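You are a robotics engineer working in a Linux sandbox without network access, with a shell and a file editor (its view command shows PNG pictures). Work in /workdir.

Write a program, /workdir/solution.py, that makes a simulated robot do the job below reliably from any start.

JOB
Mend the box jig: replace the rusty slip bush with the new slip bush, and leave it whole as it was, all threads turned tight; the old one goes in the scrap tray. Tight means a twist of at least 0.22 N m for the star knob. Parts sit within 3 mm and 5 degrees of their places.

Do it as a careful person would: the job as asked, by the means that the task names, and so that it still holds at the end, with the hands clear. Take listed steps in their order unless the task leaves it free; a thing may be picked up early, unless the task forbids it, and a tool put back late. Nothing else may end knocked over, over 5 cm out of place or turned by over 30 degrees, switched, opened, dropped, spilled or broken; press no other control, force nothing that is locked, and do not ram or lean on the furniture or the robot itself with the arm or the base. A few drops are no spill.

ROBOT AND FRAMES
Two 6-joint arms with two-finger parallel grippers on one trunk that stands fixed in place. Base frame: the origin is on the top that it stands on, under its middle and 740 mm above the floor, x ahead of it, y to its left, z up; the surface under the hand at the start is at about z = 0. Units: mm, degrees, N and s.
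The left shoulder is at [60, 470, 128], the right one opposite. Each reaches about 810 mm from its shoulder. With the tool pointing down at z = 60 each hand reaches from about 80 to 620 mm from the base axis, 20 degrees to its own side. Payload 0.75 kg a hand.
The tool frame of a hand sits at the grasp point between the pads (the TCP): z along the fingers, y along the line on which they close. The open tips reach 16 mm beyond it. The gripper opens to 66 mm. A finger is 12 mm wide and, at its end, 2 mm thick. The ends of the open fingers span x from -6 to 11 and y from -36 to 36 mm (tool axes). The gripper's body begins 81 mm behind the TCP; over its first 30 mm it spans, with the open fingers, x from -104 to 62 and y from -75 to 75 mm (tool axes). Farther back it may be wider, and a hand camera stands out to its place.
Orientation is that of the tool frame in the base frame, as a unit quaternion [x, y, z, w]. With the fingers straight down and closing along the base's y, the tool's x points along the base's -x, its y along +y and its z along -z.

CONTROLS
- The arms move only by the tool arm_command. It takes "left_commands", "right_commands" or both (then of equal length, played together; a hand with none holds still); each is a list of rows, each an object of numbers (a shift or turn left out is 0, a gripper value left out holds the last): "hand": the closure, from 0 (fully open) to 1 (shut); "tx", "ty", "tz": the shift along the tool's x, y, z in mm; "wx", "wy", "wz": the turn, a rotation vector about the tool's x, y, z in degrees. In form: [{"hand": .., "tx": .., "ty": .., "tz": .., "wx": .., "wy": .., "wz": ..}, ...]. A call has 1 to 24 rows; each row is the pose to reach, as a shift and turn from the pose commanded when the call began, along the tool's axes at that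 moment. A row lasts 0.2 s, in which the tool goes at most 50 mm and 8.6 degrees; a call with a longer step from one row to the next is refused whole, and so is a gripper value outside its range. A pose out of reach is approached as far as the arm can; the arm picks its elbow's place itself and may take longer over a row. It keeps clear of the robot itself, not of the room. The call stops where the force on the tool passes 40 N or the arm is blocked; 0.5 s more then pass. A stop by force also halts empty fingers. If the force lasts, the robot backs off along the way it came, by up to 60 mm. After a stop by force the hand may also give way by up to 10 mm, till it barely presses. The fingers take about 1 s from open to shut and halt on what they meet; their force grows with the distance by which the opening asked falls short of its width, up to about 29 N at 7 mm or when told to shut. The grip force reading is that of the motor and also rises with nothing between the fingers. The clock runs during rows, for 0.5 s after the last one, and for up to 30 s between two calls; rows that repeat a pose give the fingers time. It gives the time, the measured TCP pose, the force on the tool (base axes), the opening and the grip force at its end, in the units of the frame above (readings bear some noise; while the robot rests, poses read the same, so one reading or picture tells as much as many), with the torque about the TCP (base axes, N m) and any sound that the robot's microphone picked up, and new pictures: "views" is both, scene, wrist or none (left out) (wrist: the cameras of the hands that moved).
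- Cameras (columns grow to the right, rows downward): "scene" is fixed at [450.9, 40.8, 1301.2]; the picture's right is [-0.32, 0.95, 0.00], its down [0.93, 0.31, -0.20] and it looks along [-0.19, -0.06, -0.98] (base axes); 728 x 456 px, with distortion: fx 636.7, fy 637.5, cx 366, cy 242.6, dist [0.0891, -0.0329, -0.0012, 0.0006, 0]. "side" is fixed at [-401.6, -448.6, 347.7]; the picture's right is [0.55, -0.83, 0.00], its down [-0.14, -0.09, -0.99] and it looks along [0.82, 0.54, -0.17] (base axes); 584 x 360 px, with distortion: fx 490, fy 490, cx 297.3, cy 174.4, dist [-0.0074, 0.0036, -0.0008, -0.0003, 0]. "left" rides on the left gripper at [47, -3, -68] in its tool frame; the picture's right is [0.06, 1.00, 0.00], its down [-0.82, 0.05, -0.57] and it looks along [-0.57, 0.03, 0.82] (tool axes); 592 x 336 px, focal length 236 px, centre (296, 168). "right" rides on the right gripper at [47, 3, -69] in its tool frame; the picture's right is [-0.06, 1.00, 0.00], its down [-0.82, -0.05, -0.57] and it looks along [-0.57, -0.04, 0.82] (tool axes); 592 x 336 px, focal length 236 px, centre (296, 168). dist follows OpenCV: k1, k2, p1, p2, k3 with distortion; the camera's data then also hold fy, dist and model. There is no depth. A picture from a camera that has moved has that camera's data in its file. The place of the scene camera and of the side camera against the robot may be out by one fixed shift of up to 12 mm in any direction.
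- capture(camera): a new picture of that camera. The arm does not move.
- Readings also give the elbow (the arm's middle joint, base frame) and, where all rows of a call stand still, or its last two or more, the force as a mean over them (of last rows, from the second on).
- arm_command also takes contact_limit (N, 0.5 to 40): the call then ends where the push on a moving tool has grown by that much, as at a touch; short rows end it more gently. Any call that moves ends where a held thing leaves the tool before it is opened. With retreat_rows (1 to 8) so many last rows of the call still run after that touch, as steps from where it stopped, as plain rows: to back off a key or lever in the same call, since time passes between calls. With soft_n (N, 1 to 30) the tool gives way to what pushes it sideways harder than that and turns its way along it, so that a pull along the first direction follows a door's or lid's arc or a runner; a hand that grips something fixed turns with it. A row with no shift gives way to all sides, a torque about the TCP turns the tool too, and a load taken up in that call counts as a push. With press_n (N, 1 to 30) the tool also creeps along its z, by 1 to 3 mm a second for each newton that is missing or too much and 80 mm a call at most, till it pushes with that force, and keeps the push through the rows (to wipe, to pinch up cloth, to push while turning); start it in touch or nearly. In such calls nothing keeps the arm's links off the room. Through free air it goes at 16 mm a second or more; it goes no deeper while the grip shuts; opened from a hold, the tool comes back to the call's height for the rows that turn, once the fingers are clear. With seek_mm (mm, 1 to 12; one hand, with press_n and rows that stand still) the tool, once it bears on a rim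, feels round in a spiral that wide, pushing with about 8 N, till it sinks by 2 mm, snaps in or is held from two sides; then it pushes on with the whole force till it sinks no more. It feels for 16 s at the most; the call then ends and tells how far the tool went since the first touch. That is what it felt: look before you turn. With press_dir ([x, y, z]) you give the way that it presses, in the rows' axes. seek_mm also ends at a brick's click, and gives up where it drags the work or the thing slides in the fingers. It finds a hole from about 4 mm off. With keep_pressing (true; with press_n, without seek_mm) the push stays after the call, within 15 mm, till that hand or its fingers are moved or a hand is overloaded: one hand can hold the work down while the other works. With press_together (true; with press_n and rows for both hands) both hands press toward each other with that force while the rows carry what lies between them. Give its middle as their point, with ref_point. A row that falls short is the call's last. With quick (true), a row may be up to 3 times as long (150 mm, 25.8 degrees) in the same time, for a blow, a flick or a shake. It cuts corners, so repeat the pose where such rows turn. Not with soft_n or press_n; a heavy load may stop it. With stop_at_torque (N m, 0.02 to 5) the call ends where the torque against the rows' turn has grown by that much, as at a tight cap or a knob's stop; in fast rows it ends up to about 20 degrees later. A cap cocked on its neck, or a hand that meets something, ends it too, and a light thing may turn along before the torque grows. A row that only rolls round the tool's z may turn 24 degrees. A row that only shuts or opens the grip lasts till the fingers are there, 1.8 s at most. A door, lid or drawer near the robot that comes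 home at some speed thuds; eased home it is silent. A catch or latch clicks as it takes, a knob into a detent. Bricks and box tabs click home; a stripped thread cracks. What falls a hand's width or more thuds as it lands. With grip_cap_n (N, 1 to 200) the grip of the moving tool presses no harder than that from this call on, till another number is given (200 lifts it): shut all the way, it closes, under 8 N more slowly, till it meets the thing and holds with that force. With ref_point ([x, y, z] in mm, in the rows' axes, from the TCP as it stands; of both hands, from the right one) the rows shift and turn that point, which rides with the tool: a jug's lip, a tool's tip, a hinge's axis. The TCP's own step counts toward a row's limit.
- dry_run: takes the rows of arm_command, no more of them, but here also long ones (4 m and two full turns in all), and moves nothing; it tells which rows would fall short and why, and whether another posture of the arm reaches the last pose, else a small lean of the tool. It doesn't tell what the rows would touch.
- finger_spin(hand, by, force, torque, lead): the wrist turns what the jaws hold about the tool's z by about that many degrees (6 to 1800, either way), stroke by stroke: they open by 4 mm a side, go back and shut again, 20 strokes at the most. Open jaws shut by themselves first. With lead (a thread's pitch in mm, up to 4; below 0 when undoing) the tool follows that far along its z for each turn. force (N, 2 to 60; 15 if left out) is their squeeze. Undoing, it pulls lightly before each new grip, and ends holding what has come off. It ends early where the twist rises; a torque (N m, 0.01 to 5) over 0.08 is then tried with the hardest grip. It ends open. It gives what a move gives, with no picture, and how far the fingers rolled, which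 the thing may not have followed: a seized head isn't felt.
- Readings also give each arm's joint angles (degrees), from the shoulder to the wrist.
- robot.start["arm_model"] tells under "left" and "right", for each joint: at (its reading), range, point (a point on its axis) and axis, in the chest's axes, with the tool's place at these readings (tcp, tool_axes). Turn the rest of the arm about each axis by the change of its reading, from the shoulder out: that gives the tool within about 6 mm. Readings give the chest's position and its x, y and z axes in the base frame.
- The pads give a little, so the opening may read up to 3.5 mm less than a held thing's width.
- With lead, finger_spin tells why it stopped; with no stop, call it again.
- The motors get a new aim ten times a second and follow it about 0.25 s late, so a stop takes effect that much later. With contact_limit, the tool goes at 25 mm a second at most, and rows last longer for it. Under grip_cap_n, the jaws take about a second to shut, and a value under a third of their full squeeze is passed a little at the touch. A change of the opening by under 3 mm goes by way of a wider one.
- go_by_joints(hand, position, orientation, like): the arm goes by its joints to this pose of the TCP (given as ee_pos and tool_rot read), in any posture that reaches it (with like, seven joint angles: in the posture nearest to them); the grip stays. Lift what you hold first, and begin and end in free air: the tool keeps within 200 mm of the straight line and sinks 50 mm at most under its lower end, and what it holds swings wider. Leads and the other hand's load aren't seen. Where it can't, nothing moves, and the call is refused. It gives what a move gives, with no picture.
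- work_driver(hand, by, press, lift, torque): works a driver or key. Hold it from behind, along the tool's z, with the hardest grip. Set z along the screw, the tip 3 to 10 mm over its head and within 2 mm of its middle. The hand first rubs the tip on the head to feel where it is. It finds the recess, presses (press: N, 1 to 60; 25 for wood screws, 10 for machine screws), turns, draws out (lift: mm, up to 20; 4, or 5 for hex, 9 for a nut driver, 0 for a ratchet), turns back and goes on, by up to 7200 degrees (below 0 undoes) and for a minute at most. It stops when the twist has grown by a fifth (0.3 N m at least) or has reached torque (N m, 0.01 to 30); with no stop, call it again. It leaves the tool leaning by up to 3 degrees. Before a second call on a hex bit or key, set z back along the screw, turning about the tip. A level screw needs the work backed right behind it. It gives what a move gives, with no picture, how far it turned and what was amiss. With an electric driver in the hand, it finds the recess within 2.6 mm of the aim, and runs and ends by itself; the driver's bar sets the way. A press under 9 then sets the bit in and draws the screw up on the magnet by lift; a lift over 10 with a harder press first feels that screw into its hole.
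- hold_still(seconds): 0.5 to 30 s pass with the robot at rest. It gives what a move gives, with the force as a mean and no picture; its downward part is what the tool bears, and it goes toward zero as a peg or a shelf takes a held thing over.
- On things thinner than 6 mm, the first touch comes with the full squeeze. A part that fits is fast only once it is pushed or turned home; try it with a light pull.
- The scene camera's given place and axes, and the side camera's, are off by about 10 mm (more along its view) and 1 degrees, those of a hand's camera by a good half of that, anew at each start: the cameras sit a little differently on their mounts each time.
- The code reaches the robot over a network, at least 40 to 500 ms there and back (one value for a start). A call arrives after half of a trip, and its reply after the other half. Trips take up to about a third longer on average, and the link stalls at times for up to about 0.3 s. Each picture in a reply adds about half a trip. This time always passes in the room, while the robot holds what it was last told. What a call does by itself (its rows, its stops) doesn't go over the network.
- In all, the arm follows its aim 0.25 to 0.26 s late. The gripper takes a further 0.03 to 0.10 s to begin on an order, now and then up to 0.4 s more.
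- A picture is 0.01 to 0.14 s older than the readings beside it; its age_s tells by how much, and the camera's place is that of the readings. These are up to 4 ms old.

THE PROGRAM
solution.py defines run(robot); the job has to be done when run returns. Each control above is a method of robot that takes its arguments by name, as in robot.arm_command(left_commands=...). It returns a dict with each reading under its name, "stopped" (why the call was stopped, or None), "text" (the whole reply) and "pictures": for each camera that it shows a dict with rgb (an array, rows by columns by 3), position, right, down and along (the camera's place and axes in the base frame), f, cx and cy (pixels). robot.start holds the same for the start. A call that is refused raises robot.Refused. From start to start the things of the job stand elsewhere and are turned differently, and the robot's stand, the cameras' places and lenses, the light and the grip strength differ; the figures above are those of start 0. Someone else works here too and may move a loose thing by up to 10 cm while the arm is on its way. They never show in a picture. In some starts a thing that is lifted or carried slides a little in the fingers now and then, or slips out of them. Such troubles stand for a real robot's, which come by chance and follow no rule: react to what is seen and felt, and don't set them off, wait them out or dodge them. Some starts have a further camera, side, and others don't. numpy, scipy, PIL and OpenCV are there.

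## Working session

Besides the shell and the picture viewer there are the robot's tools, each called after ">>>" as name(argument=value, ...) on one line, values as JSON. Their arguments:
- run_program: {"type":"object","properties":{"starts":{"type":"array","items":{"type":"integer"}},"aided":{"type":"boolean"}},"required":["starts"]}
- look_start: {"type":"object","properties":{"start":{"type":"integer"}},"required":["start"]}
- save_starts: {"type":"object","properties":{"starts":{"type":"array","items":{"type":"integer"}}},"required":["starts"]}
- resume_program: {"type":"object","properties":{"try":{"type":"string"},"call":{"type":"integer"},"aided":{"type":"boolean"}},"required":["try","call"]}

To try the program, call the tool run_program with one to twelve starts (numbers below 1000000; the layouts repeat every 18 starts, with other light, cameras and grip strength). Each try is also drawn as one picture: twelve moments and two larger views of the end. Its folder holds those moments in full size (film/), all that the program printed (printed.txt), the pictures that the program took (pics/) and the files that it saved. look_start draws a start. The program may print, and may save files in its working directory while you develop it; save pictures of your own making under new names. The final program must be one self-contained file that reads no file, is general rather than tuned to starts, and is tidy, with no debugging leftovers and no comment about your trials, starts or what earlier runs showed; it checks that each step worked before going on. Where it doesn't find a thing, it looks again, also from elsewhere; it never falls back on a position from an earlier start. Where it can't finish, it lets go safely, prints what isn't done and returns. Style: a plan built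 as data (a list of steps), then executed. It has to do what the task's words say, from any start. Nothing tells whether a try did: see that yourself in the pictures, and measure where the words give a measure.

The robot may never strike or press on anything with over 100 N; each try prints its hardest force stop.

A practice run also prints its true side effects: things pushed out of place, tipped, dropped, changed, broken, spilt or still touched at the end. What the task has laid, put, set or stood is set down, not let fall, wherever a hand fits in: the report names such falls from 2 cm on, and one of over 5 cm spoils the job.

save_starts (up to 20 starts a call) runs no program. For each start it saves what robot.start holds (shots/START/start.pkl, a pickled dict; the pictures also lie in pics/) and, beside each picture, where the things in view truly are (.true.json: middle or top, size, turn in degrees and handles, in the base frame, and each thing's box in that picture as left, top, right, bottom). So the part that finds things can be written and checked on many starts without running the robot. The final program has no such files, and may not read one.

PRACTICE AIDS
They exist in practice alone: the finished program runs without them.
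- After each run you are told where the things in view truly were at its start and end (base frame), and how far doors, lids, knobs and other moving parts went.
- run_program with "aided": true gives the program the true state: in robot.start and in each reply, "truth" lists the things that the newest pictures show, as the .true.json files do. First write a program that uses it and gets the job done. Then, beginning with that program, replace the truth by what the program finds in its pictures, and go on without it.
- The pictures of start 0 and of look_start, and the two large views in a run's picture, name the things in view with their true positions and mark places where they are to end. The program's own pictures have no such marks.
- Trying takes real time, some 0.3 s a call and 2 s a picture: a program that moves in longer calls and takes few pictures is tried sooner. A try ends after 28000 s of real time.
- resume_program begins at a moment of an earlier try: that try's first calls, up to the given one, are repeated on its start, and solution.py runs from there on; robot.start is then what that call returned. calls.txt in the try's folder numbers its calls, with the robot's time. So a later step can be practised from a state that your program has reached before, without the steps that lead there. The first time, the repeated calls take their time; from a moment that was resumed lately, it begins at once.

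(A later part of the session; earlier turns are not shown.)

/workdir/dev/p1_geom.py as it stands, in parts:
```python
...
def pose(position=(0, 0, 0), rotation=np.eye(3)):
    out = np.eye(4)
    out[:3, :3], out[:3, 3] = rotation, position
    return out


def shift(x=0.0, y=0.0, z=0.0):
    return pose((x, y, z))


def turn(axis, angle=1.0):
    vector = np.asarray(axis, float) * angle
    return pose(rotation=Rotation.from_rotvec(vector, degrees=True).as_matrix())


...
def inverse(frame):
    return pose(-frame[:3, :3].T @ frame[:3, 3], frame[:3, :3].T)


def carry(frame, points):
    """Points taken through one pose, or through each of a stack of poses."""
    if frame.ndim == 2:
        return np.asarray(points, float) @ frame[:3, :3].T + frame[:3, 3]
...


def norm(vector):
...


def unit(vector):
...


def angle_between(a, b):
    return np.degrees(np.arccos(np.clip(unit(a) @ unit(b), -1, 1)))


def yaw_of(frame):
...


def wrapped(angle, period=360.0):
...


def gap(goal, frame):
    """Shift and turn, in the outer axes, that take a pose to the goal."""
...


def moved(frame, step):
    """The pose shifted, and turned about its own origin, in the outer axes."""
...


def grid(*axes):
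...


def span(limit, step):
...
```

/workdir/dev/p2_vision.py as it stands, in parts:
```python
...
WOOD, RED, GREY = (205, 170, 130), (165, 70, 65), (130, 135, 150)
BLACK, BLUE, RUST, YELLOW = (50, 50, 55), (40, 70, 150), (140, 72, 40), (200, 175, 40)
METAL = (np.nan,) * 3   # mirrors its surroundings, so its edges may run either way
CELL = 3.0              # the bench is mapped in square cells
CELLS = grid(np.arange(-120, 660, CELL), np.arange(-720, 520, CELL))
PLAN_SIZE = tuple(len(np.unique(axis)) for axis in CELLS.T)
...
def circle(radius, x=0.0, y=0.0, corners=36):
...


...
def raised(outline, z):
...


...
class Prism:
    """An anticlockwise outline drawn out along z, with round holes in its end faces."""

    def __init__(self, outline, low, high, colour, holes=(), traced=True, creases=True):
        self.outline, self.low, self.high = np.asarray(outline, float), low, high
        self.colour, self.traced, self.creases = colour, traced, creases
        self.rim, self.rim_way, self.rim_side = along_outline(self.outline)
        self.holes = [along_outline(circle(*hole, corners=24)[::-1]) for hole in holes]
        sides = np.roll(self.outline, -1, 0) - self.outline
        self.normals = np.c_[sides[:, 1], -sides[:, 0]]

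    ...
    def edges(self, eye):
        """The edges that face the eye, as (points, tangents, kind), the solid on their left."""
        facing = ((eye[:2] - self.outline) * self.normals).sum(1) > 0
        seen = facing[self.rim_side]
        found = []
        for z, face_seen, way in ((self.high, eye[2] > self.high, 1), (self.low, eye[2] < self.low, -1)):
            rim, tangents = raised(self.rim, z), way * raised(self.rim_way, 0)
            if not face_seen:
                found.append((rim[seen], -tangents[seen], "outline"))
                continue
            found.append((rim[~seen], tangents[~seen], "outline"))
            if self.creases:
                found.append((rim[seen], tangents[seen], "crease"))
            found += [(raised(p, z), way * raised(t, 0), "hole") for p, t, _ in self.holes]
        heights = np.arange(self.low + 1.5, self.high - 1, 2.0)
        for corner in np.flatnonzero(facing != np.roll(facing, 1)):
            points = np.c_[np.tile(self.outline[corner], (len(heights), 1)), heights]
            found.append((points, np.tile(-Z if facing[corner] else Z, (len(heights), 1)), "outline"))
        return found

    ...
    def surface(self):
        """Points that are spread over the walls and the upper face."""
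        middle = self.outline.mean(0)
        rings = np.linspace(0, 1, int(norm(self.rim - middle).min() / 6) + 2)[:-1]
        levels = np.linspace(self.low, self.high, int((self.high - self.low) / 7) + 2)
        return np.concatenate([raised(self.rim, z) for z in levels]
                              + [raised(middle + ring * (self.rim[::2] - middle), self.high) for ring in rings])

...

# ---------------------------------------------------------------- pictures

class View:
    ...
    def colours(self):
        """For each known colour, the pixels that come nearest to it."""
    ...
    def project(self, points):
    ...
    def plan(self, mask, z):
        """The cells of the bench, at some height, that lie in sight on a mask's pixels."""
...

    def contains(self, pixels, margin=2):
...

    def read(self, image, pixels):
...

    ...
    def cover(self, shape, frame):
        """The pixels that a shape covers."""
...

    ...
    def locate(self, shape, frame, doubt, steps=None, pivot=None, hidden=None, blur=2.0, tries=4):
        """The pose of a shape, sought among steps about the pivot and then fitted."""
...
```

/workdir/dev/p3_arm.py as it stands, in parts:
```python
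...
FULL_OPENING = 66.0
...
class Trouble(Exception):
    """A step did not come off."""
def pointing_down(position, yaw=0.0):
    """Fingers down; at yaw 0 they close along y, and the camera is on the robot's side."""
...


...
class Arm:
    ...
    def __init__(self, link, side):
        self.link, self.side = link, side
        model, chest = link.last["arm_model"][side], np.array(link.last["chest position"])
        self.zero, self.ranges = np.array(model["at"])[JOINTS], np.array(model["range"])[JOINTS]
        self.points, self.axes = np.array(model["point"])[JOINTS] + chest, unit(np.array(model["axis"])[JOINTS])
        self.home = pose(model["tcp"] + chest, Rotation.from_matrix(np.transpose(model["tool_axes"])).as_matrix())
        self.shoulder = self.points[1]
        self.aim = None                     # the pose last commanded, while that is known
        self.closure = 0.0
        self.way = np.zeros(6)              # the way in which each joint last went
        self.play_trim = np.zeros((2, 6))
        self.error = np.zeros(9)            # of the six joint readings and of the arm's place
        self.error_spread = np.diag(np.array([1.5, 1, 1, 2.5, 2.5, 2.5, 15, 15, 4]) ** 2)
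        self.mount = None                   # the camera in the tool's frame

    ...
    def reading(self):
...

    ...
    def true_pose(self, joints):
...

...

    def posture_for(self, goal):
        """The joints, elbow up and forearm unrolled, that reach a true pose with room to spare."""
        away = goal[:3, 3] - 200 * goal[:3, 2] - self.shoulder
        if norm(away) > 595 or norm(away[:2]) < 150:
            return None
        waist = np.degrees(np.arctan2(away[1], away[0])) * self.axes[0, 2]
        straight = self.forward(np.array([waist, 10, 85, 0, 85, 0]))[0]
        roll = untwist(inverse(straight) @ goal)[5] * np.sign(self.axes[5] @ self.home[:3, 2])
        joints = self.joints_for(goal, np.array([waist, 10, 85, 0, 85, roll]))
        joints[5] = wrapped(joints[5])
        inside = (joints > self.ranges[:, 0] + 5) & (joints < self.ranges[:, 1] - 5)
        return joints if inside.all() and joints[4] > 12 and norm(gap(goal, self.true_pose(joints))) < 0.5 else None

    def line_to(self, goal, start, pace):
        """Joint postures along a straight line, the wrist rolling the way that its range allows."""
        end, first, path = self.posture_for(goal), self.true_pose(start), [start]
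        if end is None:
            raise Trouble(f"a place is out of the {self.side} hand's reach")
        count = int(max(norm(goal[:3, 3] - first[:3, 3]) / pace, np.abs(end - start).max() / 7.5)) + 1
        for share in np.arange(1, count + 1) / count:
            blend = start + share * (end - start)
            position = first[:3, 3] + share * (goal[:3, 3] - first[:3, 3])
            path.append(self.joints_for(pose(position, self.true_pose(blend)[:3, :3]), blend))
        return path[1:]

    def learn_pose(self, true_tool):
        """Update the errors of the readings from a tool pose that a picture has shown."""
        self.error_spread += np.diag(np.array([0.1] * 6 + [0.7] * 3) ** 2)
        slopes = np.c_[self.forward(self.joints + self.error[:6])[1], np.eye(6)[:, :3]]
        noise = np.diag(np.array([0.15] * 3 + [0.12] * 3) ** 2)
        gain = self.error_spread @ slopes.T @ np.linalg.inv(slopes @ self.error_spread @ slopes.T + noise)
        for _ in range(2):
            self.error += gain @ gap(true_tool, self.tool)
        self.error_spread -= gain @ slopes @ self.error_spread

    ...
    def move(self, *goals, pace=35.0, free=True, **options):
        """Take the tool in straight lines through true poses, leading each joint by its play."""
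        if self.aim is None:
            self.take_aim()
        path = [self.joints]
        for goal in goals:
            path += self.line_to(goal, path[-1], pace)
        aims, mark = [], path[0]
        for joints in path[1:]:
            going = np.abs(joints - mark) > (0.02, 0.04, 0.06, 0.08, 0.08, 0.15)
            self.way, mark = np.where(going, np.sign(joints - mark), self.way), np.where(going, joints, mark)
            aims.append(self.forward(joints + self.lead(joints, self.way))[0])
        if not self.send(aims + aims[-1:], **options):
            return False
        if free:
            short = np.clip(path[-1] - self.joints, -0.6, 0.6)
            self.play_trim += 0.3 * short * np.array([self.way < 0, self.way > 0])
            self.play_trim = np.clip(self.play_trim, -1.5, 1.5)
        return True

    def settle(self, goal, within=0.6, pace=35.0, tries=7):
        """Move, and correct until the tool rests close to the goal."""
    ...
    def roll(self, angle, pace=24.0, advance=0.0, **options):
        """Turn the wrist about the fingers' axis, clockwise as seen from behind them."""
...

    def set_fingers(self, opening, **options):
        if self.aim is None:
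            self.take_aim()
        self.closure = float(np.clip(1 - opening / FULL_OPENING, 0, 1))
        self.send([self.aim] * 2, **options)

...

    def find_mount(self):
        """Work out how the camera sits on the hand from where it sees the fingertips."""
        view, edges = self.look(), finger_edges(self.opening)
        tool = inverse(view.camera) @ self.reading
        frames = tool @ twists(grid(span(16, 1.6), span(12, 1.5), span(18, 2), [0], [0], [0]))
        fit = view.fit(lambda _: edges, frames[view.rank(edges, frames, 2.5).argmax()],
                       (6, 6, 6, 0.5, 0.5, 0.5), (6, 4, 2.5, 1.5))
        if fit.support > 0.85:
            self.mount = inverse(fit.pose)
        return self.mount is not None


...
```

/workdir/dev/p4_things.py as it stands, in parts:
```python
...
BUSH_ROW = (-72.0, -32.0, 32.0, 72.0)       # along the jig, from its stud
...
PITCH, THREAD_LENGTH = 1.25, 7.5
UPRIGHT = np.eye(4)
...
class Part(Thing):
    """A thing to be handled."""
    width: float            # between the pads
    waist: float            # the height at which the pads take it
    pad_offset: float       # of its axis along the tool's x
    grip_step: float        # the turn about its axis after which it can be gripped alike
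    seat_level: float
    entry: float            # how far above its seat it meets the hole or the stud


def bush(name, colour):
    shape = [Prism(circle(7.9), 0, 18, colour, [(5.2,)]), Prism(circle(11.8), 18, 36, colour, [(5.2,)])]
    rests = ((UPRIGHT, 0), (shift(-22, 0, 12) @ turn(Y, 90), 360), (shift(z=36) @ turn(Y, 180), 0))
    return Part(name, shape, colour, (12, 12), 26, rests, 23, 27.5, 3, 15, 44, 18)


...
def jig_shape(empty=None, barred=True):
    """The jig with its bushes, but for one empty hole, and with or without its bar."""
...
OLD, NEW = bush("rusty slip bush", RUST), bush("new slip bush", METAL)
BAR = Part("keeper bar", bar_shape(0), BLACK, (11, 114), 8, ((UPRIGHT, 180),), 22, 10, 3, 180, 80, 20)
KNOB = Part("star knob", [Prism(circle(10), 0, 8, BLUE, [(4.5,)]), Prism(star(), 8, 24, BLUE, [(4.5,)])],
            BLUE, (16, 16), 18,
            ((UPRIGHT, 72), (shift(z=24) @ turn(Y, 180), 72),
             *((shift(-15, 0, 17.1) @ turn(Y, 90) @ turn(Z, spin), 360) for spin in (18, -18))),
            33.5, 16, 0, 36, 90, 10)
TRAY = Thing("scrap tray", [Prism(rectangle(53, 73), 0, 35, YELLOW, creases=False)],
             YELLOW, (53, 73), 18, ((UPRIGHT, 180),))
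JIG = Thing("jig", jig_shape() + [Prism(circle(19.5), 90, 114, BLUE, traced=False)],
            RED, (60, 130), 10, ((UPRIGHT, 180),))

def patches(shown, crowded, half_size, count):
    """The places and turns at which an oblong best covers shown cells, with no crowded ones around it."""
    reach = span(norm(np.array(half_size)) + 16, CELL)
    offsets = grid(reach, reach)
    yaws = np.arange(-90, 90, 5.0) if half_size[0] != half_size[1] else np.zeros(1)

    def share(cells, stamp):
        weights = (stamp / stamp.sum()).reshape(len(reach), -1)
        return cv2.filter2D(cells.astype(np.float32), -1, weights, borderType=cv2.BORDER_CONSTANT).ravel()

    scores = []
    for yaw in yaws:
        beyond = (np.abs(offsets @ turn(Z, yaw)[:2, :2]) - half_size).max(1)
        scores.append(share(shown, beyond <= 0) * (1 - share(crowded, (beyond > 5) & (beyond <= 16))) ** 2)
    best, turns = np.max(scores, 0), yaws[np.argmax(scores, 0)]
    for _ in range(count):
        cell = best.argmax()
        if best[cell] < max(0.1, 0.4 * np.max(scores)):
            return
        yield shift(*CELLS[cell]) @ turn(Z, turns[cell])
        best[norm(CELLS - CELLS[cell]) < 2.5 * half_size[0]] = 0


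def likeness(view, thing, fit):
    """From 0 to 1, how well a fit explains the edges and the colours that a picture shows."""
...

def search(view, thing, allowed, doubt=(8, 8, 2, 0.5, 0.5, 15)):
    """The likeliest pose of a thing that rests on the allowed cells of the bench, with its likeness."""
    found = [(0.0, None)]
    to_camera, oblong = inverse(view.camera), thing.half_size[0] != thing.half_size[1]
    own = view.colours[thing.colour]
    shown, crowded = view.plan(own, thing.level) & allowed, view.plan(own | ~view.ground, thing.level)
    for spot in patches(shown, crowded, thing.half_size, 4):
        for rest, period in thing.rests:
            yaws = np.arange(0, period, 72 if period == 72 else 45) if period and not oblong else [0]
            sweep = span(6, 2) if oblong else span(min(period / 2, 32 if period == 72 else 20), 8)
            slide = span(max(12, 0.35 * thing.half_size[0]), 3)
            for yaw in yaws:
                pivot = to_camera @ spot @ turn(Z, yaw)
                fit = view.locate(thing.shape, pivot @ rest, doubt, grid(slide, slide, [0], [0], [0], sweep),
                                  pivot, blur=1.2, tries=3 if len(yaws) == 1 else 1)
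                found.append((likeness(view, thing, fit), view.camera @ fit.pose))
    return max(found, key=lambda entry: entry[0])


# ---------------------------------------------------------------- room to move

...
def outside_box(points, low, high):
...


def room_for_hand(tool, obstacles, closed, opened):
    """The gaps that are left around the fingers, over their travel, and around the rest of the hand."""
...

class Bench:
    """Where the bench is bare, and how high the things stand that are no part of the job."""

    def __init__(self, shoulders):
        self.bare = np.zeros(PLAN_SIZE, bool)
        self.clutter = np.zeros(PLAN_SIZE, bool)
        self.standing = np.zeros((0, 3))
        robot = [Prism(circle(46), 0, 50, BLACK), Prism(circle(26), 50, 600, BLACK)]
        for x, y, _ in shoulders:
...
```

```bash
cd /workdir; python - <<'E'
s=open('dev/p4_things.py').read()
a=s.index('def search'); b=s.index('# ---------------------------------------------------------------- room')
s=s[:a]+'''def fit_resting(view, thing, spot, rest, slide, sweep, doubt, tries):
    """Fit a thing that rests near a spot, sliding and turning it on the level."""
    pivot = inverse(view.camera) @ spot
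    blur = max(1.2, 1.2 * view.focal[0] / norm(pivot[:3, 3]))
    steps = grid(span(slide, 3), span(slide, 3), [0], [0], [0], span(sweep, min(8, 300 / thing.half_size[1] / 1.5)))
    return view.locate(thing.shape, pivot @ rest, doubt, steps, pivot, blur=blur, tries=tries)


def search(view, thing, allowed, last=None, doubt=(8, 8, 2, 0.5, 0.5, 15)):
    """The likeliest pose of a thing that rests on the allowed cells of the bench, with its likeness."""
    fits, oblong, own = [], thing.half_size[0] != thing.half_size[1], view.colours[thing.colour]
    if last is not None:
        spot = shift(*last[:3, 3])
        fits.append(fit_resting(view, thing, spot, inverse(spot) @ last, 6, 0, doubt, 2))
    shown, crowded = view.plan(own, thing.level) & allowed, view.plan(own | ~view.ground, thing.level)
    for spot in patches(shown, crowded, thing.half_size, 4):
        for rest, period in thing.rests:
            yaws = np.arange(0, period, 45) if period == 360 else [0]
            sweep = 6 if oblong else period / len(yaws) / 2
            fits += [fit_resting(view, thing, spot @ turn(Z, yaw), rest, max(12, 0.35 * thing.half_size[0]), sweep,
                                 doubt, 3 if len(yaws) == 1 else 1) for yaw in yaws]
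    return max([(likeness(view, thing, fit), view.camera @ fit.pose) for fit in fits],
               key=lambda entry: entry[0], default=(0.0, None))


'''+s[b:]
s=s.replace("grip_step: float        # the turn about its axis after which it can be gripped alike","period: float           # the turn about its axis after which it grips and fits alike")
s=s.replace("23, 27.5, 3, 15, 44, 18)","23, 27.5, 3, 1, 44, 18)")
s=s.replace("YELLOW, creases=False)]","YELLOW, hollow=True)]")
s=s.replace('''def patches(''','''def posture(place):
    """0 for a part that stands upright, 1 for one that lies, 2 for one on its head."""
    return int(round(angle_between(place[:3, 2], Z) / 90))


def spun_like(part, place, other):
    """Of the poses in which a part looks the same at this place, the one that is turned most like the other."""
    spin = yaw_of(inverse(place) @ other)
    return place @ turn(Z, spin - wrapped(spin, part.period))


def grips(part, place):
    """Poses of the tool on a part, each with its lean: a part that is not upright is taken aslant, to turn it up."""
    leans = ((0, 12, 24, 36) if part.period == 1 else (0,), (45, 35, 55), (135, 125, 145))[posture(place)]
    for lean in leans:
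        for way in (1, -1) if lean else (1,):
            grip = shift(z=part.waist) @ turn(Y, way * lean) @ pointing_down((0, 0, 0))
            tip_height = carry(place, (0, 0, part.waist))[2] - 12
            yield grip @ shift(-part.pad_offset, 0, -8 + min(0, tip_height) * (lean > 40)), abs(lean - leans[0])


def patches(''')
open('dev/p4_things.py','w').write(s)
s=open('dev/p2_vision.py').read()
s=s.replace("traced=True, creases=True)","traced=True, hollow=False)").replace("self.colour, self.traced, self.creases = colour, traced, creases","self.colour, self.traced, self.hollow = colour, traced, hollow").replace("if self.creases:","if not self.hollow:")
s=s.replace("/ 6) + 2)[:-1]\n","/ 6) + 2)[:0 if self.hollow else -1]\n")
open('dev/p2_vision.py','w').write(s)
s=open('dev/p3_arm.py').read()
s=s.replace('''        away = goal[:3, 3] - 200 * goal[:3, 2] - self.shoulder
        if norm(away) > 595 or norm(away[:2]) < 150:''','''        away = self.to_wrist(goal)
        if norm(away) > 598 or norm(away[:2]) < 130:''')
s=s.replace('''    def posture_for(self''','''    def to_wrist(self, goal):
        return carry(goal, (0, 0, -200)) - self.shoulder - self.error[6:]

    def posture_for(self''')
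s=s.replace('''        path = [self.joints]
        for goal in goals:
            path += self.line_to(goal, path[-1], pace)
        aims''','''        path = self.path_through(goals, pace)
        aims''')
s=s.replace('''    def learn_pose(''','''    def path_through(self, goals, pace):
        path = [self.joints]
        for goal in goals:
            path += self.line_to(goal, path[-1], pace)
        return path

    def learn_pose(''')
s=s.replace('''        self.mount = None  ''','''        self.calibrated = False
        self.mount = None  ''')
open('dev/p3_arm.py','w').write(s)
E
cat > dev/p5_job.py <<'E'


# ---------------------------------------------------------------- the job

Hold = namedtuple("Hold", "arm part grip")      # grip: the tool's pose in the part's frame
Option = namedtuple("Option", "merit place")
NO_OPTION = Option(-np.inf, None)
COMFORT = 20.0                                  # the merit of a pose with all the room that is wanted
STROKE = 288.0                                  # a whole number of the knob's ten gripping faces


def lifted(frame, height):
    return shift(z=height) @ frame


class Job:
    """What is known of the bench, and the skills that the plan's steps are made of."""

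    def __init__(self, robot):
        self.link = Link(robot)
        self.arms = [Arm(self.link, side) for side in ("right", "left")]
        self.arm = self.arms[0]         # the one at work
        self.bench = Bench([arm.shoulder for arm in self.arms])
        self.jig = None
        self.hole = None                # where along the jig the rusty bush was found
        self.places = {}                # where each thing was last seen or put
        self.seated = {OLD, BAR, KNOB}
        self.hold = None

    # The jig and what is around it

    def seat_of(self, part):
        return self.jig @ shift(0, self.hole if part in (OLD, NEW) else 0, part.seat_level)

    def jig_as_it_is(self, but=None):
        seated = self.seated - {but}
        return jig_shape(None if seated & {OLD, NEW} else self.hole, BAR in seated)

    def obstacles(self, but=None):
        in_hand = self.hold.part if self.hold else None
        things = [surface(thing.shape, place) for thing, place in self.places.items() if thing not in (but, in_hand)]
        jig = [] if self.jig is None else [surface(self.jig_as_it_is(but), self.jig)]
        return np.concatenate([self.bench.robot, self.bench.standing] + jig + things)

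    def spots(self, part, towards):
        """Free places on the bench for a part, the nearest to a point first."""
        free = self.bench.bare & ~near_to(self.obstacles(but=part), 12) & (CELLS[:, 0] > 0).reshape(PLAN_SIZE)
        depth = (ndimage.distance_transform_edt(free) * CELL).ravel()
        length = part.half_size[1] - part.half_size[0]
        cells = np.flatnonzero(depth > part.half_size[0] + (14 if length else 26))
        found = []
        for cell in cells[np.argsort(norm(CELLS[cells] - towards[:2]))][::4]:
            if len(found) < 16 and all(norm(CELLS[cell] - spot[:2, 3]) > 45 for spot in found):
                for yaw in (0, 20, -20, 45, -45, 70, -70, 90) if length else (0,):
                    spot = shift(*CELLS[cell]) @ turn(Z, yaw)
                    if depth[cell_of(carry(spot, span(length, 6)[:, None] * Y))].min() > part.half_size[0] + 8:
                        found.append(spot)
                        break
        return found

    # Seeing

    def look(self):
        """A picture from the hand at work, whose errors are learnt anew where the jig is in it."""
        arm = self.arm
        view = arm.look()
        hidden = view.hidden.copy()
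        if self.hold:
            hidden |= view.cover(self.hold.part.shape, inverse(self.hold.grip @ arm.mount))
        if KNOB in self.seated:
            hidden |= view.cover([Prism(circle(20), 90, 122, BLUE)], inverse(view.camera) @ self.jig)
        searches = [((2.5, 2.5, 2.5, 0.5, 0.5, 0.5), None),
                    ((4, 4, 4, 1, 1, 1), grid(span(9, 3), span(9, 3), span(4, 4), [0], [0], [0]))]
        if not arm.calibrated:
            searches = [((15, 15, 15, 3, 3, 3), grid(span(56, 4), span(56, 4), span(12, 12), [0], [0], span(6, 3)))]
        for doubt, steps in searches:
            fit = view.locate(self.jig_as_it_is(), inverse(view.camera) @ self.jig, doubt, steps,
                              inverse(arm.mount) if arm.calibrated else None, hidden, blur=2.5)
            if fit.support > 0.66 and fit.count > (110 if arm.calibrated else 250):
                view.camera = self.jig @ inverse(fit.pose)
                arm.learn_pose(view.camera @ inverse(arm.mount))
                arm.calibrated = True
                break
        return view

    def overview(self):
        """A picture from the fixed camera, with both arms out of its way."""
        for arm in self.arms:
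            self.park(arm)
        view = View(self.link.call("capture", camera="scene")["pictures"]["scene"])
        view.camera = lifted(view.camera, self.bench.camera_rise)
        return view

    def pick_out(self, view, thing, near=True):
        """Seek a loose thing in a picture and note its place; tells whether it was there."""
        allowed = self.bench.may_hold()
        if thing.colour in (METAL, BLACK):
            allowed &= ~view.plan(view.cover(self.jig_as_it_is()[1:], inverse(view.camera) @ self.jig), thing.level)
        merit, place = search(view, thing, allowed, self.places.get(thing) if near else None)
        if merit > 0.4:
            self.places[thing] = place
        return merit > 0.4

    def sight(self, thing):
        """Look for a thing from where the hand is; tells whether it was seen."""
        view = self.look()
        if thing not in self.seated:
            return self.pick_out(view, thing)
        spot = shift(*self.places[thing][:3, 3])
        fit = fit_resting(view, thing, spot, inverse(spot) @ self.places[thing], 3, 36 * (thing is KNOB),
                          (2, 2, 4, 1, 1, 15 if thing is KNOB else 1), 3)
        if fit.support > 0.5:
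            self.places[thing] = view.camera @ fit.pose
        return fit.support > 0.5

    def find(self, thing):
        """Seek a thing that is not where it was: from above, then with the hands' cameras all over the bench."""
        around = self.places.pop(thing, self.jig)[:3, 3] * (1, 1, 0)
        if self.pick_out(self.overview(), thing):
            return
        points = grid((100, 220, 340), np.arange(-540, 400, 180), [0])
        for point in [around] + sorted(points, key=lambda p: norm(p - around)):
            for arm in sorted(self.arms, key=lambda a: norm(a.shoulder - point))[:1]:
                self.use(arm)
                stance = self.vantage(point, 200)
                if stance is not None:
                    self.travel(stance)
                    if self.sight(thing):
                        return
        raise Trouble(f"the {thing.name} is nowhere to be seen")

    def feel_grip(self):
        """Make sure that the part is still in the hand, and see how it sits there."""
        arm, part, grip = self.hold
        if arm.opening > 0.6 * part.width:
            view, pivot = self.look(), inverse(arm.mount) @ shift(part.pad_offset, 0, 8)
            doubt = (2.5, 0.4, 2.5, 0.7, 4, 8 if part is KNOB else 0.7)
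            for steps in (None, grid(span(14, 2), [0], span(10, 2), [0], span(28, 4), [0])):
                fit = view.locate(part.shape, inverse(grip @ arm.mount), doubt, steps, pivot)
                if fit.support > (0.6 if steps is None else 0.45):
                    self.hold = Hold(arm, part, inverse(arm.mount @ fit.pose))
                    return
            if abs(arm.opening - part.width) < 4:
                return
        self.let_go()
        raise Trouble(f"the {part.name} has slipped out of the fingers")

    # Moving

    def option(self, arm, part, grip, places, obstacles, rise):
        """The best of some places, and of the turns about the part's axis, for a hand with this grip."""
        best = NO_OPTION
        for number, place in enumerate(places):
            step = 18 if posture(place) == 1 and part is KNOB else max(part.period, 15)
            for spin in np.arange(0, 360, step):
                tool = place @ turn(Z, spin) @ grip
                if abs(tool[2, 1]) > 0.14 or tool[2, 2] > -0.45:
                    continue
                fingers, body = room_for_hand(tool, obstacles, part.width, part.width + 16)
                stretch = norm(arm.to_wrist(lifted(tool, rise)))
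                merit = min(fingers, 8) + 0.5 * min(body, 24) - 0.15 * max(0, stretch - 555) - 0.3 * number
                if min(fingers, body) < 0.5 or stretch > 595 or merit <= best.merit:
                    continue
                joints = arm.posture_for(tool)
                if joints is not None and arm.posture_for(lifted(tool, rise)) is not None:
                    merit -= 0.004 * abs(joints[5]) + 0.1 * max(0, abs(joints[5]) - 125) + 0.1 * max(0, 35 - joints[4])
                    best = max(best, Option(merit, place @ turn(Z, spin)), key=lambda option: option.merit)
            if best.merit > COMFORT - 1 - 0.3 * number:
                break
        return best

    def vantage(self, point, height):
        """A pose above a point, or drawn back towards the shoulder, from which the hand's camera sees it."""
        obstacles, towards = self.obstacles(), unit((self.arm.shoulder - point) * (1, 1, 0))
        outward = np.degrees(np.arctan2(-towards[1], -towards[0]))
        for back in (0, 50, 100, 150, 200):
            for yaw in (0, outward, 90, -90, 180) if back < 60 else (outward,):
                tool = pointing_down(point + height * Z + back * towards, yaw)
                if self.arm.posture_for(tool) is not None and min(room_for_hand(tool, obstacles, 0, 66)) > 25:
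                    return tool
        return None

    def travel(self, goal, arm=None):
        """Go up, across and down to a pose, no higher than leaves room for the hand and its load."""
        arm, obstacles = arm or self.arm, self.obstacles()
        start, routes = arm.tool, []
        load = surface(self.hold.part.shape, inverse(self.hold.grip)) if self.hold and self.hold.arm is arm else None
        for extra, detour in grid((0, 20, 45, 75, 110, 150, 200), (0, 70, -70)):
            level = max(start[2, 3], goal[2, 3]) + extra
            stops = [arm.within_reach(lifted(end, level - end[2, 3])) for end in (start, goal)]
            if detour:
                middle = (stops[0][:3, 3] + stops[1][:3, 3]) / 2 + detour * X
                stops.insert(1, arm.within_reach(pose(middle, stops[1][:3, :3])))
            try:
                path = arm.path_through(stops, 20)
            except Trouble:
                continue
            across = [arm.true_pose(joints) for joints in path[len(arm.line_to(stops[0], path[0], 20)):]]
            routes.append((min(room_on_way(tool, obstacles, arm.opening, load) for tool in across), stops))
            if routes[-1][0] > 15:
                break
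        room, stops = max(routes, key=lambda route: route[0], default=(-1, None))
        if room < 0:
            raise Trouble(f"there is no clear way for the {arm.side} hand")
        self.go(*stops, goal, arm=arm)

    def go(self, *goals, arm=None, **options):
        if not (arm or self.arm).move(*goals, **options):
            raise Trouble("a move was stopped: " + str(self.link.last["stopped"]))

    def park(self, arm):
        outward = np.sign(arm.shoulder[1])
        rest = pointing_down(arm.shoulder + (260, 30 * outward, 160), -10 * outward)
        if norm(gap(rest, arm.tool)[:3]) > 60:
            self.travel(rest, arm)

    def use(self, arm):
        """Put one arm to work: the other stands back, and this one learns its errors from the jig."""
        for other in self.arms:
            if other is not arm:
                self.park(other)
        self.arm = arm
        for offset in ((-20, 0, 230), (-60, 40, 260), (-40, -40, 210), (-100, 0, 240)):
            if arm.calibrated:
                return
            if arm.mount is None:
                arm.find_mount()
            stance = self.vantage(carry(self.jig, offset) * (1, 1, 0), offset[2])
            if stance is not None:
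                self.travel(stance)
                if arm.mount is not None or arm.find_mount():
                    self.look()
        if not arm.calibrated:
            raise Trouble(f"the {arm.side} hand's camera does not make out the jig")

    # Handling

    def choose(self, part, targets):
        """The arm and the grip with the most room, both at the part and at one of the targets."""
        obstacles, place, choices = self.obstacles(but=part), self.places[part], [(-np.inf, None, None, None)]
        rise = part.entry + 12
        for arm in sorted(self.arms, key=lambda arm: arm is not self.arm):
            for grip, lean in grips(part, place):
                cost = 0.12 * lean + 3 * (arm is not self.arm)
                if max(choices, key=lambda choice: choice[0])[0] >= 2 * COMFORT - 1 - cost:
                    continue
                here = self.option(arm, part, grip, [place], obstacles, rise)
                if here.place is not None:
                    there = self.option(arm, part, grip, targets, obstacles, rise)
                    choices.append((here.merit + there.merit - cost, arm, grip, here.place))
        return max(choices, key=lambda choice: choice[0])[1:]

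    def pick(self, part, grip, place):
        """Close in on a part, looking again on the way; tells whether it was there to be taken."""
        arm = self.arm
        arm.set_fingers(FULL_OPENING if part not in self.seated else part.width + 16)
        high = part.entry + 12 if part in self.seated else 65
        self.travel(arm.within_reach(lifted(place @ grip, high)))
        for height in (24, 0):
            if not self.sight(part):
                if part in self.seated:
                    raise Trouble(f"the {part.name} is not to be seen in its place")
                self.find(part)
                return False
            seen = spun_like(part, self.places[part], place)
            if norm(gap(seen, place)[:3]) > 14 or norm(gap(seen, place)[3:]) > 20:
                return False
            place = seen
            if arm.opening > part.width + 18:
                arm.set_fingers(part.width + 16)
            arm.settle(lifted(place @ grip, height), within=0.7 if height == 0 else 1.5, pace=12)
        arm.set_fingers(0)
        if abs(arm.opening - part.width) > 4:
            self.let_go()
            return False
        self.lift_out(part, inverse(place) @ arm.tool)
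        return True

    def lift_out(self, part, grip):
        self.hold = Hold(self.arm, part, grip)
        start = self.arm.tool
        self.arm.move(lifted(start, part.entry + 12), pace=4, free=False)
        if self.arm.tool[2, 3] > start[2, 3] + part.entry or self.arm.opening < 0.6 * part.width:
            self.seated.discard(part)
        self.feel_grip()
        if part in self.seated:
            self.go(start, pace=4, free=False)
            self.let_go()
            raise Trouble(f"the {part.name} does not come off")

    def let_go(self, rise=32):
        """Open the fingers and draw the hand up."""
        arm, width = self.arm, self.hold.part.width if self.hold else self.arm.opening
        self.hold = None
        arm.set_fingers(max(width, arm.opening) + 16)
        self.go(arm.within_reach(lifted(arm.tool, rise)), pace=10)

    def fetch(self, part, targets):
        """Get a part, the right way up, into a hand that can take it to one of the targets."""
        for _ in range(10):
            if part not in self.places:
                self.find(part)
            place = self.places[part]
            stage = targets(), (None, None, None)
            if posture(place) == 0:
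                stage = stage[0], self.choose(part, stage[0])
            if stage[1][0] is None:
                spots = self.spots(part, (place if posture(place) else stage[0][0])[:3, 3])
                if posture(place) == 2:
                    lying = next(rest for rest, _ in part.rests if posture(rest) == 1)
                    spots = [spot @ turn(Z, yaw) @ lying for spot in spots[:4] for yaw in range(0, 360, 45)]
                stage = spots, self.choose(part, spots)
                final = False
            else:
                final = True
            arm, grip, place = stage[1]
            if arm is None:
                raise Trouble(f"no hand can get at the {part.name}")
            self.use(arm)
            if self.pick(part, grip, place):
                if final:
                    return
                self.set_down(stage[0])
        raise Trouble(f"the {part.name} could not be taken up")

    def carry_over(self, targets, height):
        """Bring the part in the hand over the best of the targets, and tell which that is."""
        arm, part, grip = self.hold
        place = self.option(arm, part, grip, targets, self.obstacles(), part.entry + 12).place
        if place is None:
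            raise Trouble(f"the {part.name} sits too badly in the hand to be placed")
        self.travel(arm.within_reach(lifted(place @ grip, height)))
        self.feel_grip()
        return place

    def set_down(self, targets):
        place = self.carry_over(targets, 40)
        part = self.hold.part
        self.arm.settle(lifted(place @ self.hold.grip, 8), within=2.0, pace=12)
        self.arm.move(lifted(place @ self.hold.grip, -2), pace=2.5, free=False)
        self.places[part] = place
        self.let_go(45)
        if not self.sight(part):
            self.find(part)

    def put_in(self, part):
        """Lower the part in the hand into its hole or over its stud, as far as it goes."""
        arm = self.arm
        seat = self.carry_over([self.seat_of(part)], part.entry + 20)
        floor = THREAD_LENGTH if part is KNOB else 0
        for _ in range(5):
            arm.settle(lifted(seat @ self.hold.grip, part.entry + 9), within=0.6, pace=8)
            self.feel_grip()
            arm.settle(lifted(seat @ self.hold.grip, part.entry + 3), within=0.3, pace=3)
            arm.move(lifted(seat @ self.hold.grip, part.entry - 4), pace=1.5, free=False)
            if self.height_over(seat) > part.entry - 1.2 and part is not KNOB:
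                arm.seek(7)
            if self.height_over(seat) < part.entry - 1.2:
                arm.move(lifted(seat @ self.hold.grip, floor - 1.5), pace=2.5, free=False)
                if self.height_over(seat) < floor + 1.5:
                    self.places[part] = lifted(seat, floor)
                    return
            self.go(lifted(arm.tool, part.entry + 9 - self.height_over(seat)), pace=4, free=False)
        raise Trouble(f"the {part.name} does not go into its place")

    def height_over(self, seat):
        return (self.arm.tool @ inverse(self.hold.grip))[2, 3] - seat[2, 3]

    def grip_knob(self, roll):
        """Shut the fingers on two faces of the knob, with the wrist at about this roll; tells how high the knob is."""
        grip, _ = next(grips(KNOB, self.places[KNOB]))

        def stance():
            frames = [shift(*self.places[KNOB][:3, 3]) @ turn(Z, yaw_of(self.places[KNOB]) + spin) @ grip
                      for spin in range(0, 360, 36)]
            rolls = [self.arm.posture_for(frame) for frame in frames]
            return frames[np.argmin([np.inf if joints is None else abs(joints[5] - roll) for joints in rolls])]

        self.arm.set_fingers(KNOB.width + 16)
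        if norm(gap(stance(), self.arm.tool)[:3]) > 12:
            self.travel(self.arm.within_reach(lifted(stance(), 24)))
        else:
            self.go(stance())
        if not self.sight(KNOB):
            raise Trouble("the star knob is not to be seen on its stud")
        self.arm.settle(stance(), within=0.8, pace=12)
        self.arm.set_fingers(0)
        if abs(self.arm.opening - KNOB.width) > 4:
            raise Trouble("the fingers have missed the star knob")
        return self.places[KNOB][2, 3] - KNOB.seat_level

    def arm_for_knob(self):
        return min(self.arms, key=lambda arm: max(norm(arm.to_wrist(pointing_down(carry(self.jig, 140 * Z)))), 565)
                   + 5 * (arm is not self.arm))

    # The steps of the plan

    def survey(self):
        view = self.overview()
        merit, jig = search(view, JIG, np.ones(PLAN_SIZE, bool), doubt=(15, 15, 10, 1, 1, 5))
        if merit < 0.4:
            raise Trouble("the jig is not to be seen")
        self.bench.camera_rise -= jig[2, 3]
        view.camera = lifted(view.camera, -jig[2, 3])
        self.jig = shift(*jig[:2, 3]) @ turn(Z, yaw_of(jig))
        self.places.update({part: self.seat_of(part) for part in (BAR, KNOB)})
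        self.bench.learn(view, view.cover(JIG.shape, inverse(view.camera) @ self.jig) | view.colours[YELLOW])
        for thing in (TRAY, NEW):
            self.pick_out(view, thing)

    def undo_knob(self):
        self.use(self.arm_for_knob())
        for _ in range(16):
            height = self.grip_knob(STROKE / 2)
            if not self.arm.roll(-STROKE, advance=-PITCH * STROKE / 360):
                raise Trouble("the star knob does not turn")
            self.places[KNOB] = moved(self.places[KNOB], np.array([0, 0, PITCH * STROKE / 360, 0, 0, STROKE]))
            if height > THREAD_LENGTH - 0.8:
                self.lift_out(KNOB, inverse(self.places[KNOB]) @ self.arm.tool)
                return
        raise Trouble("the star knob does not come off its thread")

    def set_aside(self, part):
        def targets():
            return self.spots(part, self.jig[:3, 3] - 60 * X + 100 * unit(self.arm.shoulder - self.jig[:3, 3]))

        if not self.hold:
            self.fetch(part, targets)
        self.set_down(targets())

    def find_rusty(self):
        for height in (150, 190, 120):
            stance = self.vantage(self.jig[:3, 3] - 10 * X, height)
            if stance is None:
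                continue
            self.arm.set_fingers(FULL_OPENING)
            self.travel(stance)
            view = self.look()
            tops = [view.project(carry(inverse(view.camera) @ self.jig, raised(circle(8.5, 0, y), 80))) for y in BUSH_ROW]
            rust = [(view.read(view.colours[RUST], top) & view.contains(top)).mean() for top in tops]
            if max(rust) > 0.5:
                self.hole = BUSH_ROW[np.argmax(rust)]
                self.places[OLD] = self.seat_of(OLD)
                return
        raise Trouble("no bush looks rusty")

    def scrap(self):
        def targets():
            if TRAY not in self.places:
                self.find(TRAY)
            return [self.places[TRAY] @ shift(x, y, 4 - self.places[TRAY][2, 3])
                    for x, y in ((0, 0), (0, -30), (0, 30), (-15, -35), (-15, 35))]

        self.fetch(OLD, targets)
        self.set_down(targets())

    def fit(self, part):
        self.fetch(part, lambda: [self.seat_of(part)])
        self.put_in(part)
        self.seated.add(part)
        if part is not KNOB:
            self.let_go()
            if not self.sight(part):
                raise Trouble(f"the {part.name} is not to be seen in its place")

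    def tighten(self):
        self.hold = None
        for _ in range(16):
            height = self.grip_knob(-STROKE / 2)
            self.arm.move(lifted(self.arm.tool, -2), free=False)
            for _ in range(3):
                done = not self.arm.roll(STROKE / 3, pace=4.2, advance=PITCH * STROKE / 1080, stop_at_torque=0.15)
                if done:
                    return
            self.places[KNOB] = moved(self.places[KNOB], np.array([0, 0, -PITCH * STROKE / 360, 0, 0, -STROKE]))

    def finish(self):
        self.let_go()
        self.overview()

    def recover(self):
        if self.hold:
            self.set_down(self.spots(self.hold.part, self.arm.tool[:3, 3]))


Step = namedtuple("Step", "aim skill arguments")
PLAN = [
    Step("find the jig, the tray and the new bush", Job.survey, ()),
    Step("undo the star knob", Job.undo_knob, ()),
    Step("set the star knob aside", Job.set_aside, (KNOB,)),
    Step("set the keeper bar aside", Job.set_aside, (BAR,)),
    Step("find the rusty bush", Job.find_rusty, ()),
    Step("put the rusty bush in the scrap tray", Job.scrap, ()),
    Step("fit the new bush", Job.fit, (NEW,)),
    Step("put the keeper bar back", Job.fit, (BAR,)),
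    Step("put the star knob on its stud", Job.fit, (KNOB,)),
    Step("turn the star knob tight", Job.tighten, ()),
    Step("take the hands clear", Job.finish, ()),
]


def run(robot):
    job = Job(robot)
    for number, step in enumerate(PLAN):
        for _ in range(4):
            try:
                step.skill(job, *step.arguments)
                break
            except Trouble as trouble:
                print(f"Trying to {step.aim}: {trouble}.")
                try:
                    job.recover()
                except Trouble as more:
                    print(f"Recovering: {more}.")
        else:
            print("Not done: " + "; ".join(step.aim for step in PLAN[number:]) + ".")
            return
    print("The jig is mended.")
E
python - <<'E'
s=open('/workdir/dev/p4_things.py').read()
a=s.index('class Bench')
s=s[:a]+'''def room_on_way(tool, obstacles, opening, load):
    """The least gap around the hand, and around the points of its load, which are in the tool's frame."""
    room = min(room_for_hand(tool, obstacles, 0, opening))
    if load is None:
        return min(room, tool[2, 3] - 16)
    near = carry(inverse(tool), obstacles[norm(obstacles - tool[:3, 3]) < 160])
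    return min(room, outside_box(near, load.min(0), load.max(0)).min(initial=carry(tool, load)[:, 2].min()))


def cell_of(points):
    index = np.round((points[:, :2] - CELLS[0]) / CELL).astype(int)
    return np.ravel_multi_index(index.T, PLAN_SIZE, mode="clip")


def near_to(points, distance):
    """The cells of the bench that lie within a distance of some points, as seen from above."""
    unmarked = np.ones(len(CELLS), bool)
    unmarked[cell_of(points)] = False
    return ndimage.distance_transform_edt(unmarked.reshape(PLAN_SIZE)) * CELL <= distance


class Bench:
    """Where the bench is bare, and how high the things stand that are no part of the job."""

    def __init__(self, shoulders):
        self.camera_rise = 0.0      # by how much the fixed camera is higher than it says
        self.bare = np.zeros(PLAN_SIZE, bool)
        self.clutter = np.zeros(PLAN_SIZE, bool)
        self.standing = np.zeros((0, 3))
        robot = [Prism(circle(46), 0, 50, BLACK), Prism(circle(26), 50, 600, BLACK)]
        for x, y, _ in shoulders:
            robot += [Prism(circle(115, x - 45, y), 0, 20, BLACK), Prism(circle(65, x - 20, y), 20, 160, BLACK)]
        self.robot = surface(robot, UPRIGHT)
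        self.under_robot = near_to(self.robot, 8)

    def learn(self, view, known):
        """Map the bench from a picture, but for the pixels of known things."""
        pieces, _ = ndimage.label(ndimage.binary_opening(view.plan(view.colours[WOOD], 0), np.ones((4, 4))))
        self.bare |= (pieces > 0) & (np.bincount(pieces.ravel())[pieces] > (90 / CELL) ** 2)
        lit = view.plan(~view.colours[BLACK] & (known == 0), 0) & ~self.bare & ~self.under_robot
        wide = ndimage.binary_opening(ndimage.binary_closing(lit, np.ones((9, 9))) & ~self.bare, np.ones((14, 14)))
        self.clutter |= ndimage.binary_dilation(wide, iterations=2) & ~self.bare

        # The small things are low; the wide ones may rise as steeply as the leaflet does from its foot.
        pieces, _ = ndimage.label(self.clutter)
        tall = np.bincount(pieces.ravel())[pieces] > (140 / CELL) ** 2
        heights = np.where(tall, np.minimum(2.1 * CELL * ndimage.distance_transform_edt(~self.bare), 270), 22)
        chosen = self.clutter.copy()
        chosen[::2], chosen[:, ::2] = False, False
        self.standing = np.c_[CELLS[chosen.ravel()], heights[chosen]]

    def may_hold(self):
        """The cells in which a loose thing may be."""
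        return ~self.clutter & ~self.under_robot & (CELLS[:, 0] > -70).reshape(PLAN_SIZE)
'''
open('/workdir/dev/p4_things.py','w').write(s)
s=open('/workdir/dev/p3_arm.py').read()
s=s.replace('''    def line_to(''','''    def within_reach(self, goal):
        """The pose, drawn towards the shoulder if it is too far off."""
        for _ in range(60):
            away = self.to_wrist(goal)
            if norm(away) < 594:
                break
            goal = shift(*-3 * unit(away * (1, 1, 0))) @ goal
        return goal

    def line_to(''')
s=s.replace('''    def set_fingers(self''','''    def seek(self, force):
        """Feel round for a hole under the part in the hand, and push it in."""
        down = (self.reading[:3, :3].T @ self.reading[:3, :3] @ self.tool[:3, :3].T @ -Z).tolist()
        self.link.call("arm_command", **{self.side + "_commands": [dict(hand=self.closure)] * 3},
                       press_n=force, press_dir=down, seek_mm=3)
        self.aim = None

    def set_fingers(self''').replace("self.reading[:3, :3].T @ self.reading[:3, :3] @ ","")
open('/workdir/dev/p3_arm.py','w').write(s)
E
cat > dev/hooks.py <<'E'
"""dev only: logging wrappers"""
import sys, time, pickle, functools, traceback
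import numpy as np
np.set_printoptions(precision=2, suppress=True, linewidth=220)
def install(g):
    Job,Arm,Link,View=g['Job'],g['Arm'],g['Link'],g['View']
    out=open('dbg.txt','w',buffering=1); S=dict(depth=0,job=None,truth={},calls=0,pics=[])
    def P(*a): print('  '*S['depth']+' '.join(str(x) for x in a),file=out)
    g['DBG']=P
    def short(x):
        if isinstance(x,np.ndarray) and x.shape==(4,4):
            j=S['job'].jig if S['job'] is not None and S['job'].jig is not None else np.eye(4)
            f=g['inverse'](j)@x
            if f[2,2]<-0.3 and abs(np.linalg.det(f[:3,:3])-1)<1e-3: f=f@g['turn'](g['Y'],180); t='v'
            else: t=''
            return t+str(np.r_[f[:3,3],g['yaw_of'](f),g['angle_between'](f[:3,2],g['Z'])].round(1))
        if hasattr(x,'name'): return x.name
        if hasattr(x,'side'): return x.side
        if isinstance(x,(list,tuple)): return '('+','.join(short(y) for y in x[:4])+('..' if len(x)>4 else '')+')'
        if isinstance(x,(float,np.floating)): return f'{x:.2f}'
        if isinstance(x,(View,)) or callable(x): return '_'
        if isinstance(x,np.ndarray) and x.size>12: return 'arr'
        return str(x)
    def wrap(cls,name,after=None,pre=True):
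        f=getattr(cls,name)
        @functools.wraps(f)
        def w(self,*a,**k):
            if cls is Job: S['job']=self
            head=f"{name} {' '.join(short(x) for x in a)} {' '.join(f'{n}={short(v)}' for n,v in k.items())}"
            if pre: P(head); S['depth']+=1
            try: r=f(self,*a,**k)
            except Exception as e:
                if pre: S['depth']-=1
                P('!!',name,repr(e)); raise
            if pre: S['depth']-=1
            if after: P(('=> ' if pre else head+' => ')+after(self,r,*a))
            return r
        setattr(cls,name,w)
    def tru(t):
        v=S['truth'].get(t.name)
        return '' if v is None else f' TRUE {v}'
    def armst(a):
        L=a.link.last
        return f"#{S['calls']} {a.side[0]} {short(a.tool)} op {a.opening} F{L[a.side+'_wrist_force']} Tz {L[a.side+'_torque'][2]}"+(f" STOP {L['stopped']}" if L.get('stopped') else '')
    for n in 'survey undo_knob set_aside find_rusty scrap fit tighten finish recover fetch lift_out let_go set_down put_in carry_over find overview travel'.split():
        if hasattr(Job,n): wrap(Job,n)
    wrap(Job,'pick',lambda s,r,*a:str(r)); wrap(Job,'grip_knob',lambda s,r,*a:short(r))
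    wrap(Job,'choose',lambda s,r,*a:short(r)+('' if r[0] is None else ' tool '+short(r[2]@r[1])),pre=False)
    wrap(Job,'sight',lambda s,r,t,*a:f"{r} {short(s.places.get(t))}{tru(t)}")
    wrap(Job,'feel_grip',lambda s,r,*a:'held '+str(g['untwist'](g['inverse'](s.hold.grip)@g['turn'](g['Y'],180)))+' at '+short(s.arm.tool@g['inverse'](s.hold.grip))+tru(s.hold.part))
    for n in('move','roll','seek','set_fingers'): wrap(Arm,n,lambda s,r,*a:armst(s),pre=False)
    wrap(Arm,'find_mount',lambda s,r:str(r),pre=False)
    lp=Arm.learn_pose
    def learn(self,T): P('learn',g['gap'](T,self.tool),S.get('fit')); lp(self,T)
    Arm.learn_pose=learn
    lo=View.locate
    def loc(self,*a,**k):
        r=lo(self,*a,**k); S['fit']=(round(float(r.support),2),r.count)
        if sys._getframe(1).f_code.co_name in('feel_grip',) or (sys._getframe(1).f_code.co_name=='look' and r.support<=0.66 and r.count>40): P('fit',sys._getframe(1).f_code.co_name,S['fit'])
        return r
    View.locate=loc
    se=g['search']
    def search(view,thing,*a,**k):
        r=se(view,thing,*a,**k); P('search',thing.name,short(r)); return r
    g['search']=search
    lk=Arm.look
    def look(self):
        v=lk(self); j=S['job']
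        S['pics'].append(dict(tag=f"#{S['calls']}",pic=self.link.last['pictures'][self.side],camera=v.camera,hidden=v.hidden.copy(),mount=self.mount,opening=self.opening,truth=self.link.last.get('truth'),J=j.jig,hold=None if not j.hold else (j.hold.part.name,j.hold.grip),places={t.name:p for t,p in j.places.items()},seated=[t.name for t in j.seated],hole=j.hole))
        P(f"pic {len(S['pics'])-1} #{S['calls']}"); return v
    Arm.look=look
    ca=Link.call
    def call(self,name,**k):
        S['calls']+=1; r=ca(self,name,**k)
        for t in r.get('truth') or []:
            if 'centre' in t:
                if t['name']=='star knob' and 'K' not in S: S['K']=np.array(t['centre'])*(1,1,0)
                S['truth'][t['name']]=((np.array(t['centre'])-S.get('K',0)).tolist(),t['yaw'],t['tilt'])
        extra=[l for l in r.get('text','').split('\n') if l and not l.startswith(('left_','right_','chest','clock','truth','fingers rolled'))]
        if extra and name!='capture': P('TEXT',' | '.join(extra)[:300])
        return r
    Link.call=call
    for i,st in enumerate(g['PLAN']): g['PLAN'][i]=st._replace(skill=getattr(Job,st.skill.__name__))
    run=g['run']
    def run2(robot):
        pr=print
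        def both(*a,**k): pr(*a,**k); P('PRINT',*a)
        g['print']=both
        try: run(robot)
        except Exception: P(traceback.format_exc()); raise
        finally: pickle.dump(S['pics'],open('log.pkl','wb'))
    g['run']=run2
E
cat > dev/build.sh <<'E'
#!/bin/bash
cd /workdir; cat dev/p1_geom.py dev/p2_vision.py dev/p3_arm.py dev/p4_things.py dev/p5_job.py > solution.py
if [ "$1" != final ]; then printf '\n\nimport sys; sys.path.insert(0,"/workdir/dev"); import hooks, importlib; importlib.reload(hooks); hooks.install(globals())\n' >> solution.py; fi
if [ -n "$2" ]; then cat dev/$2 >> solution.py; fi
python -m py_compile solution.py && echo built
E
chmod +x dev/build.sh; dev/build.sh
```

```text
built
```

>>> run_program(starts=[10], aided=true)

```text
start 10: the program ran to its end; ended at 1070 s after 891 calls; force stops 0; side effects: none; picture: runs/009_start10/film.png
truly, at the start (base frame, mm): slip bush middle [322.0, 52.0, 62.0], turned -90.0 degrees; slip bush middle [322.0, 12.0, 62.0], turned -90.0 degrees; new slip bush middle [156.0, -207.0, 18.0], turned 101.0 degrees; slip bush middle [322.0, -92.0, 62.0], turned -90.0 degrees; keeper bar middle [322.0, -20.0, 85.0], turned -90.0 degrees; star knob middle [322.0, -20.0, 102.0], turned -90.0 degrees; rusty slip bush middle [322.0, -52.0, 62.0], turned -90.0 degrees; scrap tray top [292.0, 250.0, 4.0], turned -90.0 degrees; scrap tray middle [292.0, 250.0, 18.0], turned -90.0 degrees; leaflet middle [570.0, -104.0, 133.0], turned -97.0 degrees
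truly, at the end (base frame, mm): slip bush middle [322.0, 52.0, 62.0], turned -90.0 degrees; slip bush middle [322.0, 12.0, 62.0], turned -90.0 degrees; new slip bush middle [156.0, -207.0, 18.0], turned 101.0 degrees; slip bush middle [322.0, -92.0, 62.0], turned -90.0 degrees; keeper bar middle [322.0, -21.0, 85.0], turned -90.0 degrees; star knob middle [201.0, -58.0, 12.0], turned -54.0 degrees; rusty slip bush middle [322.0, -52.0, 62.0], turned -90.0 degrees; scrap tray top [292.0, 250.0, 4.0], turned -90.0 degrees; leaflet middle [570.0, -104.0, 133.0], turned -97.0 degrees; scrap tray middle [292.0, 250.0, 18.0], turned -90.0 degrees; dust cap middle [304.0, 635.0, 9.0], turned 0.0 degrees; dust cap middle [366.0, 635.0, 9.0], turned 0.0 degrees; dust cap middle [242.0, 635.0, 9.0], turned 0.0 degrees; cream clamp block middle [257.0, 744.0, 8.0], turned -90.0 degrees; cream clamp block middle [423.0, 744.0, 8.0], turned -90.0 degrees; brown clamp block middle [257.0, 798.0, 12.0], turned -90.0 degrees
Trying to set the keeper bar aside: the keeper bar could not be taken up.
Trying to set the keeper bar aside: the keeper bar could not be taken up.
Trying to set the keeper bar aside: the keeper bar could not be taken up.
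Trying to set the keeper bar aside: the keeper bar could not be taken up.
Not done: set the keeper bar aside; find the rusty bush; put the rusty bush in the scrap tray; fit the new bush; put the keeper bar back; put the star knob on its stud; turn the star knob tight; take the hands clear.
```

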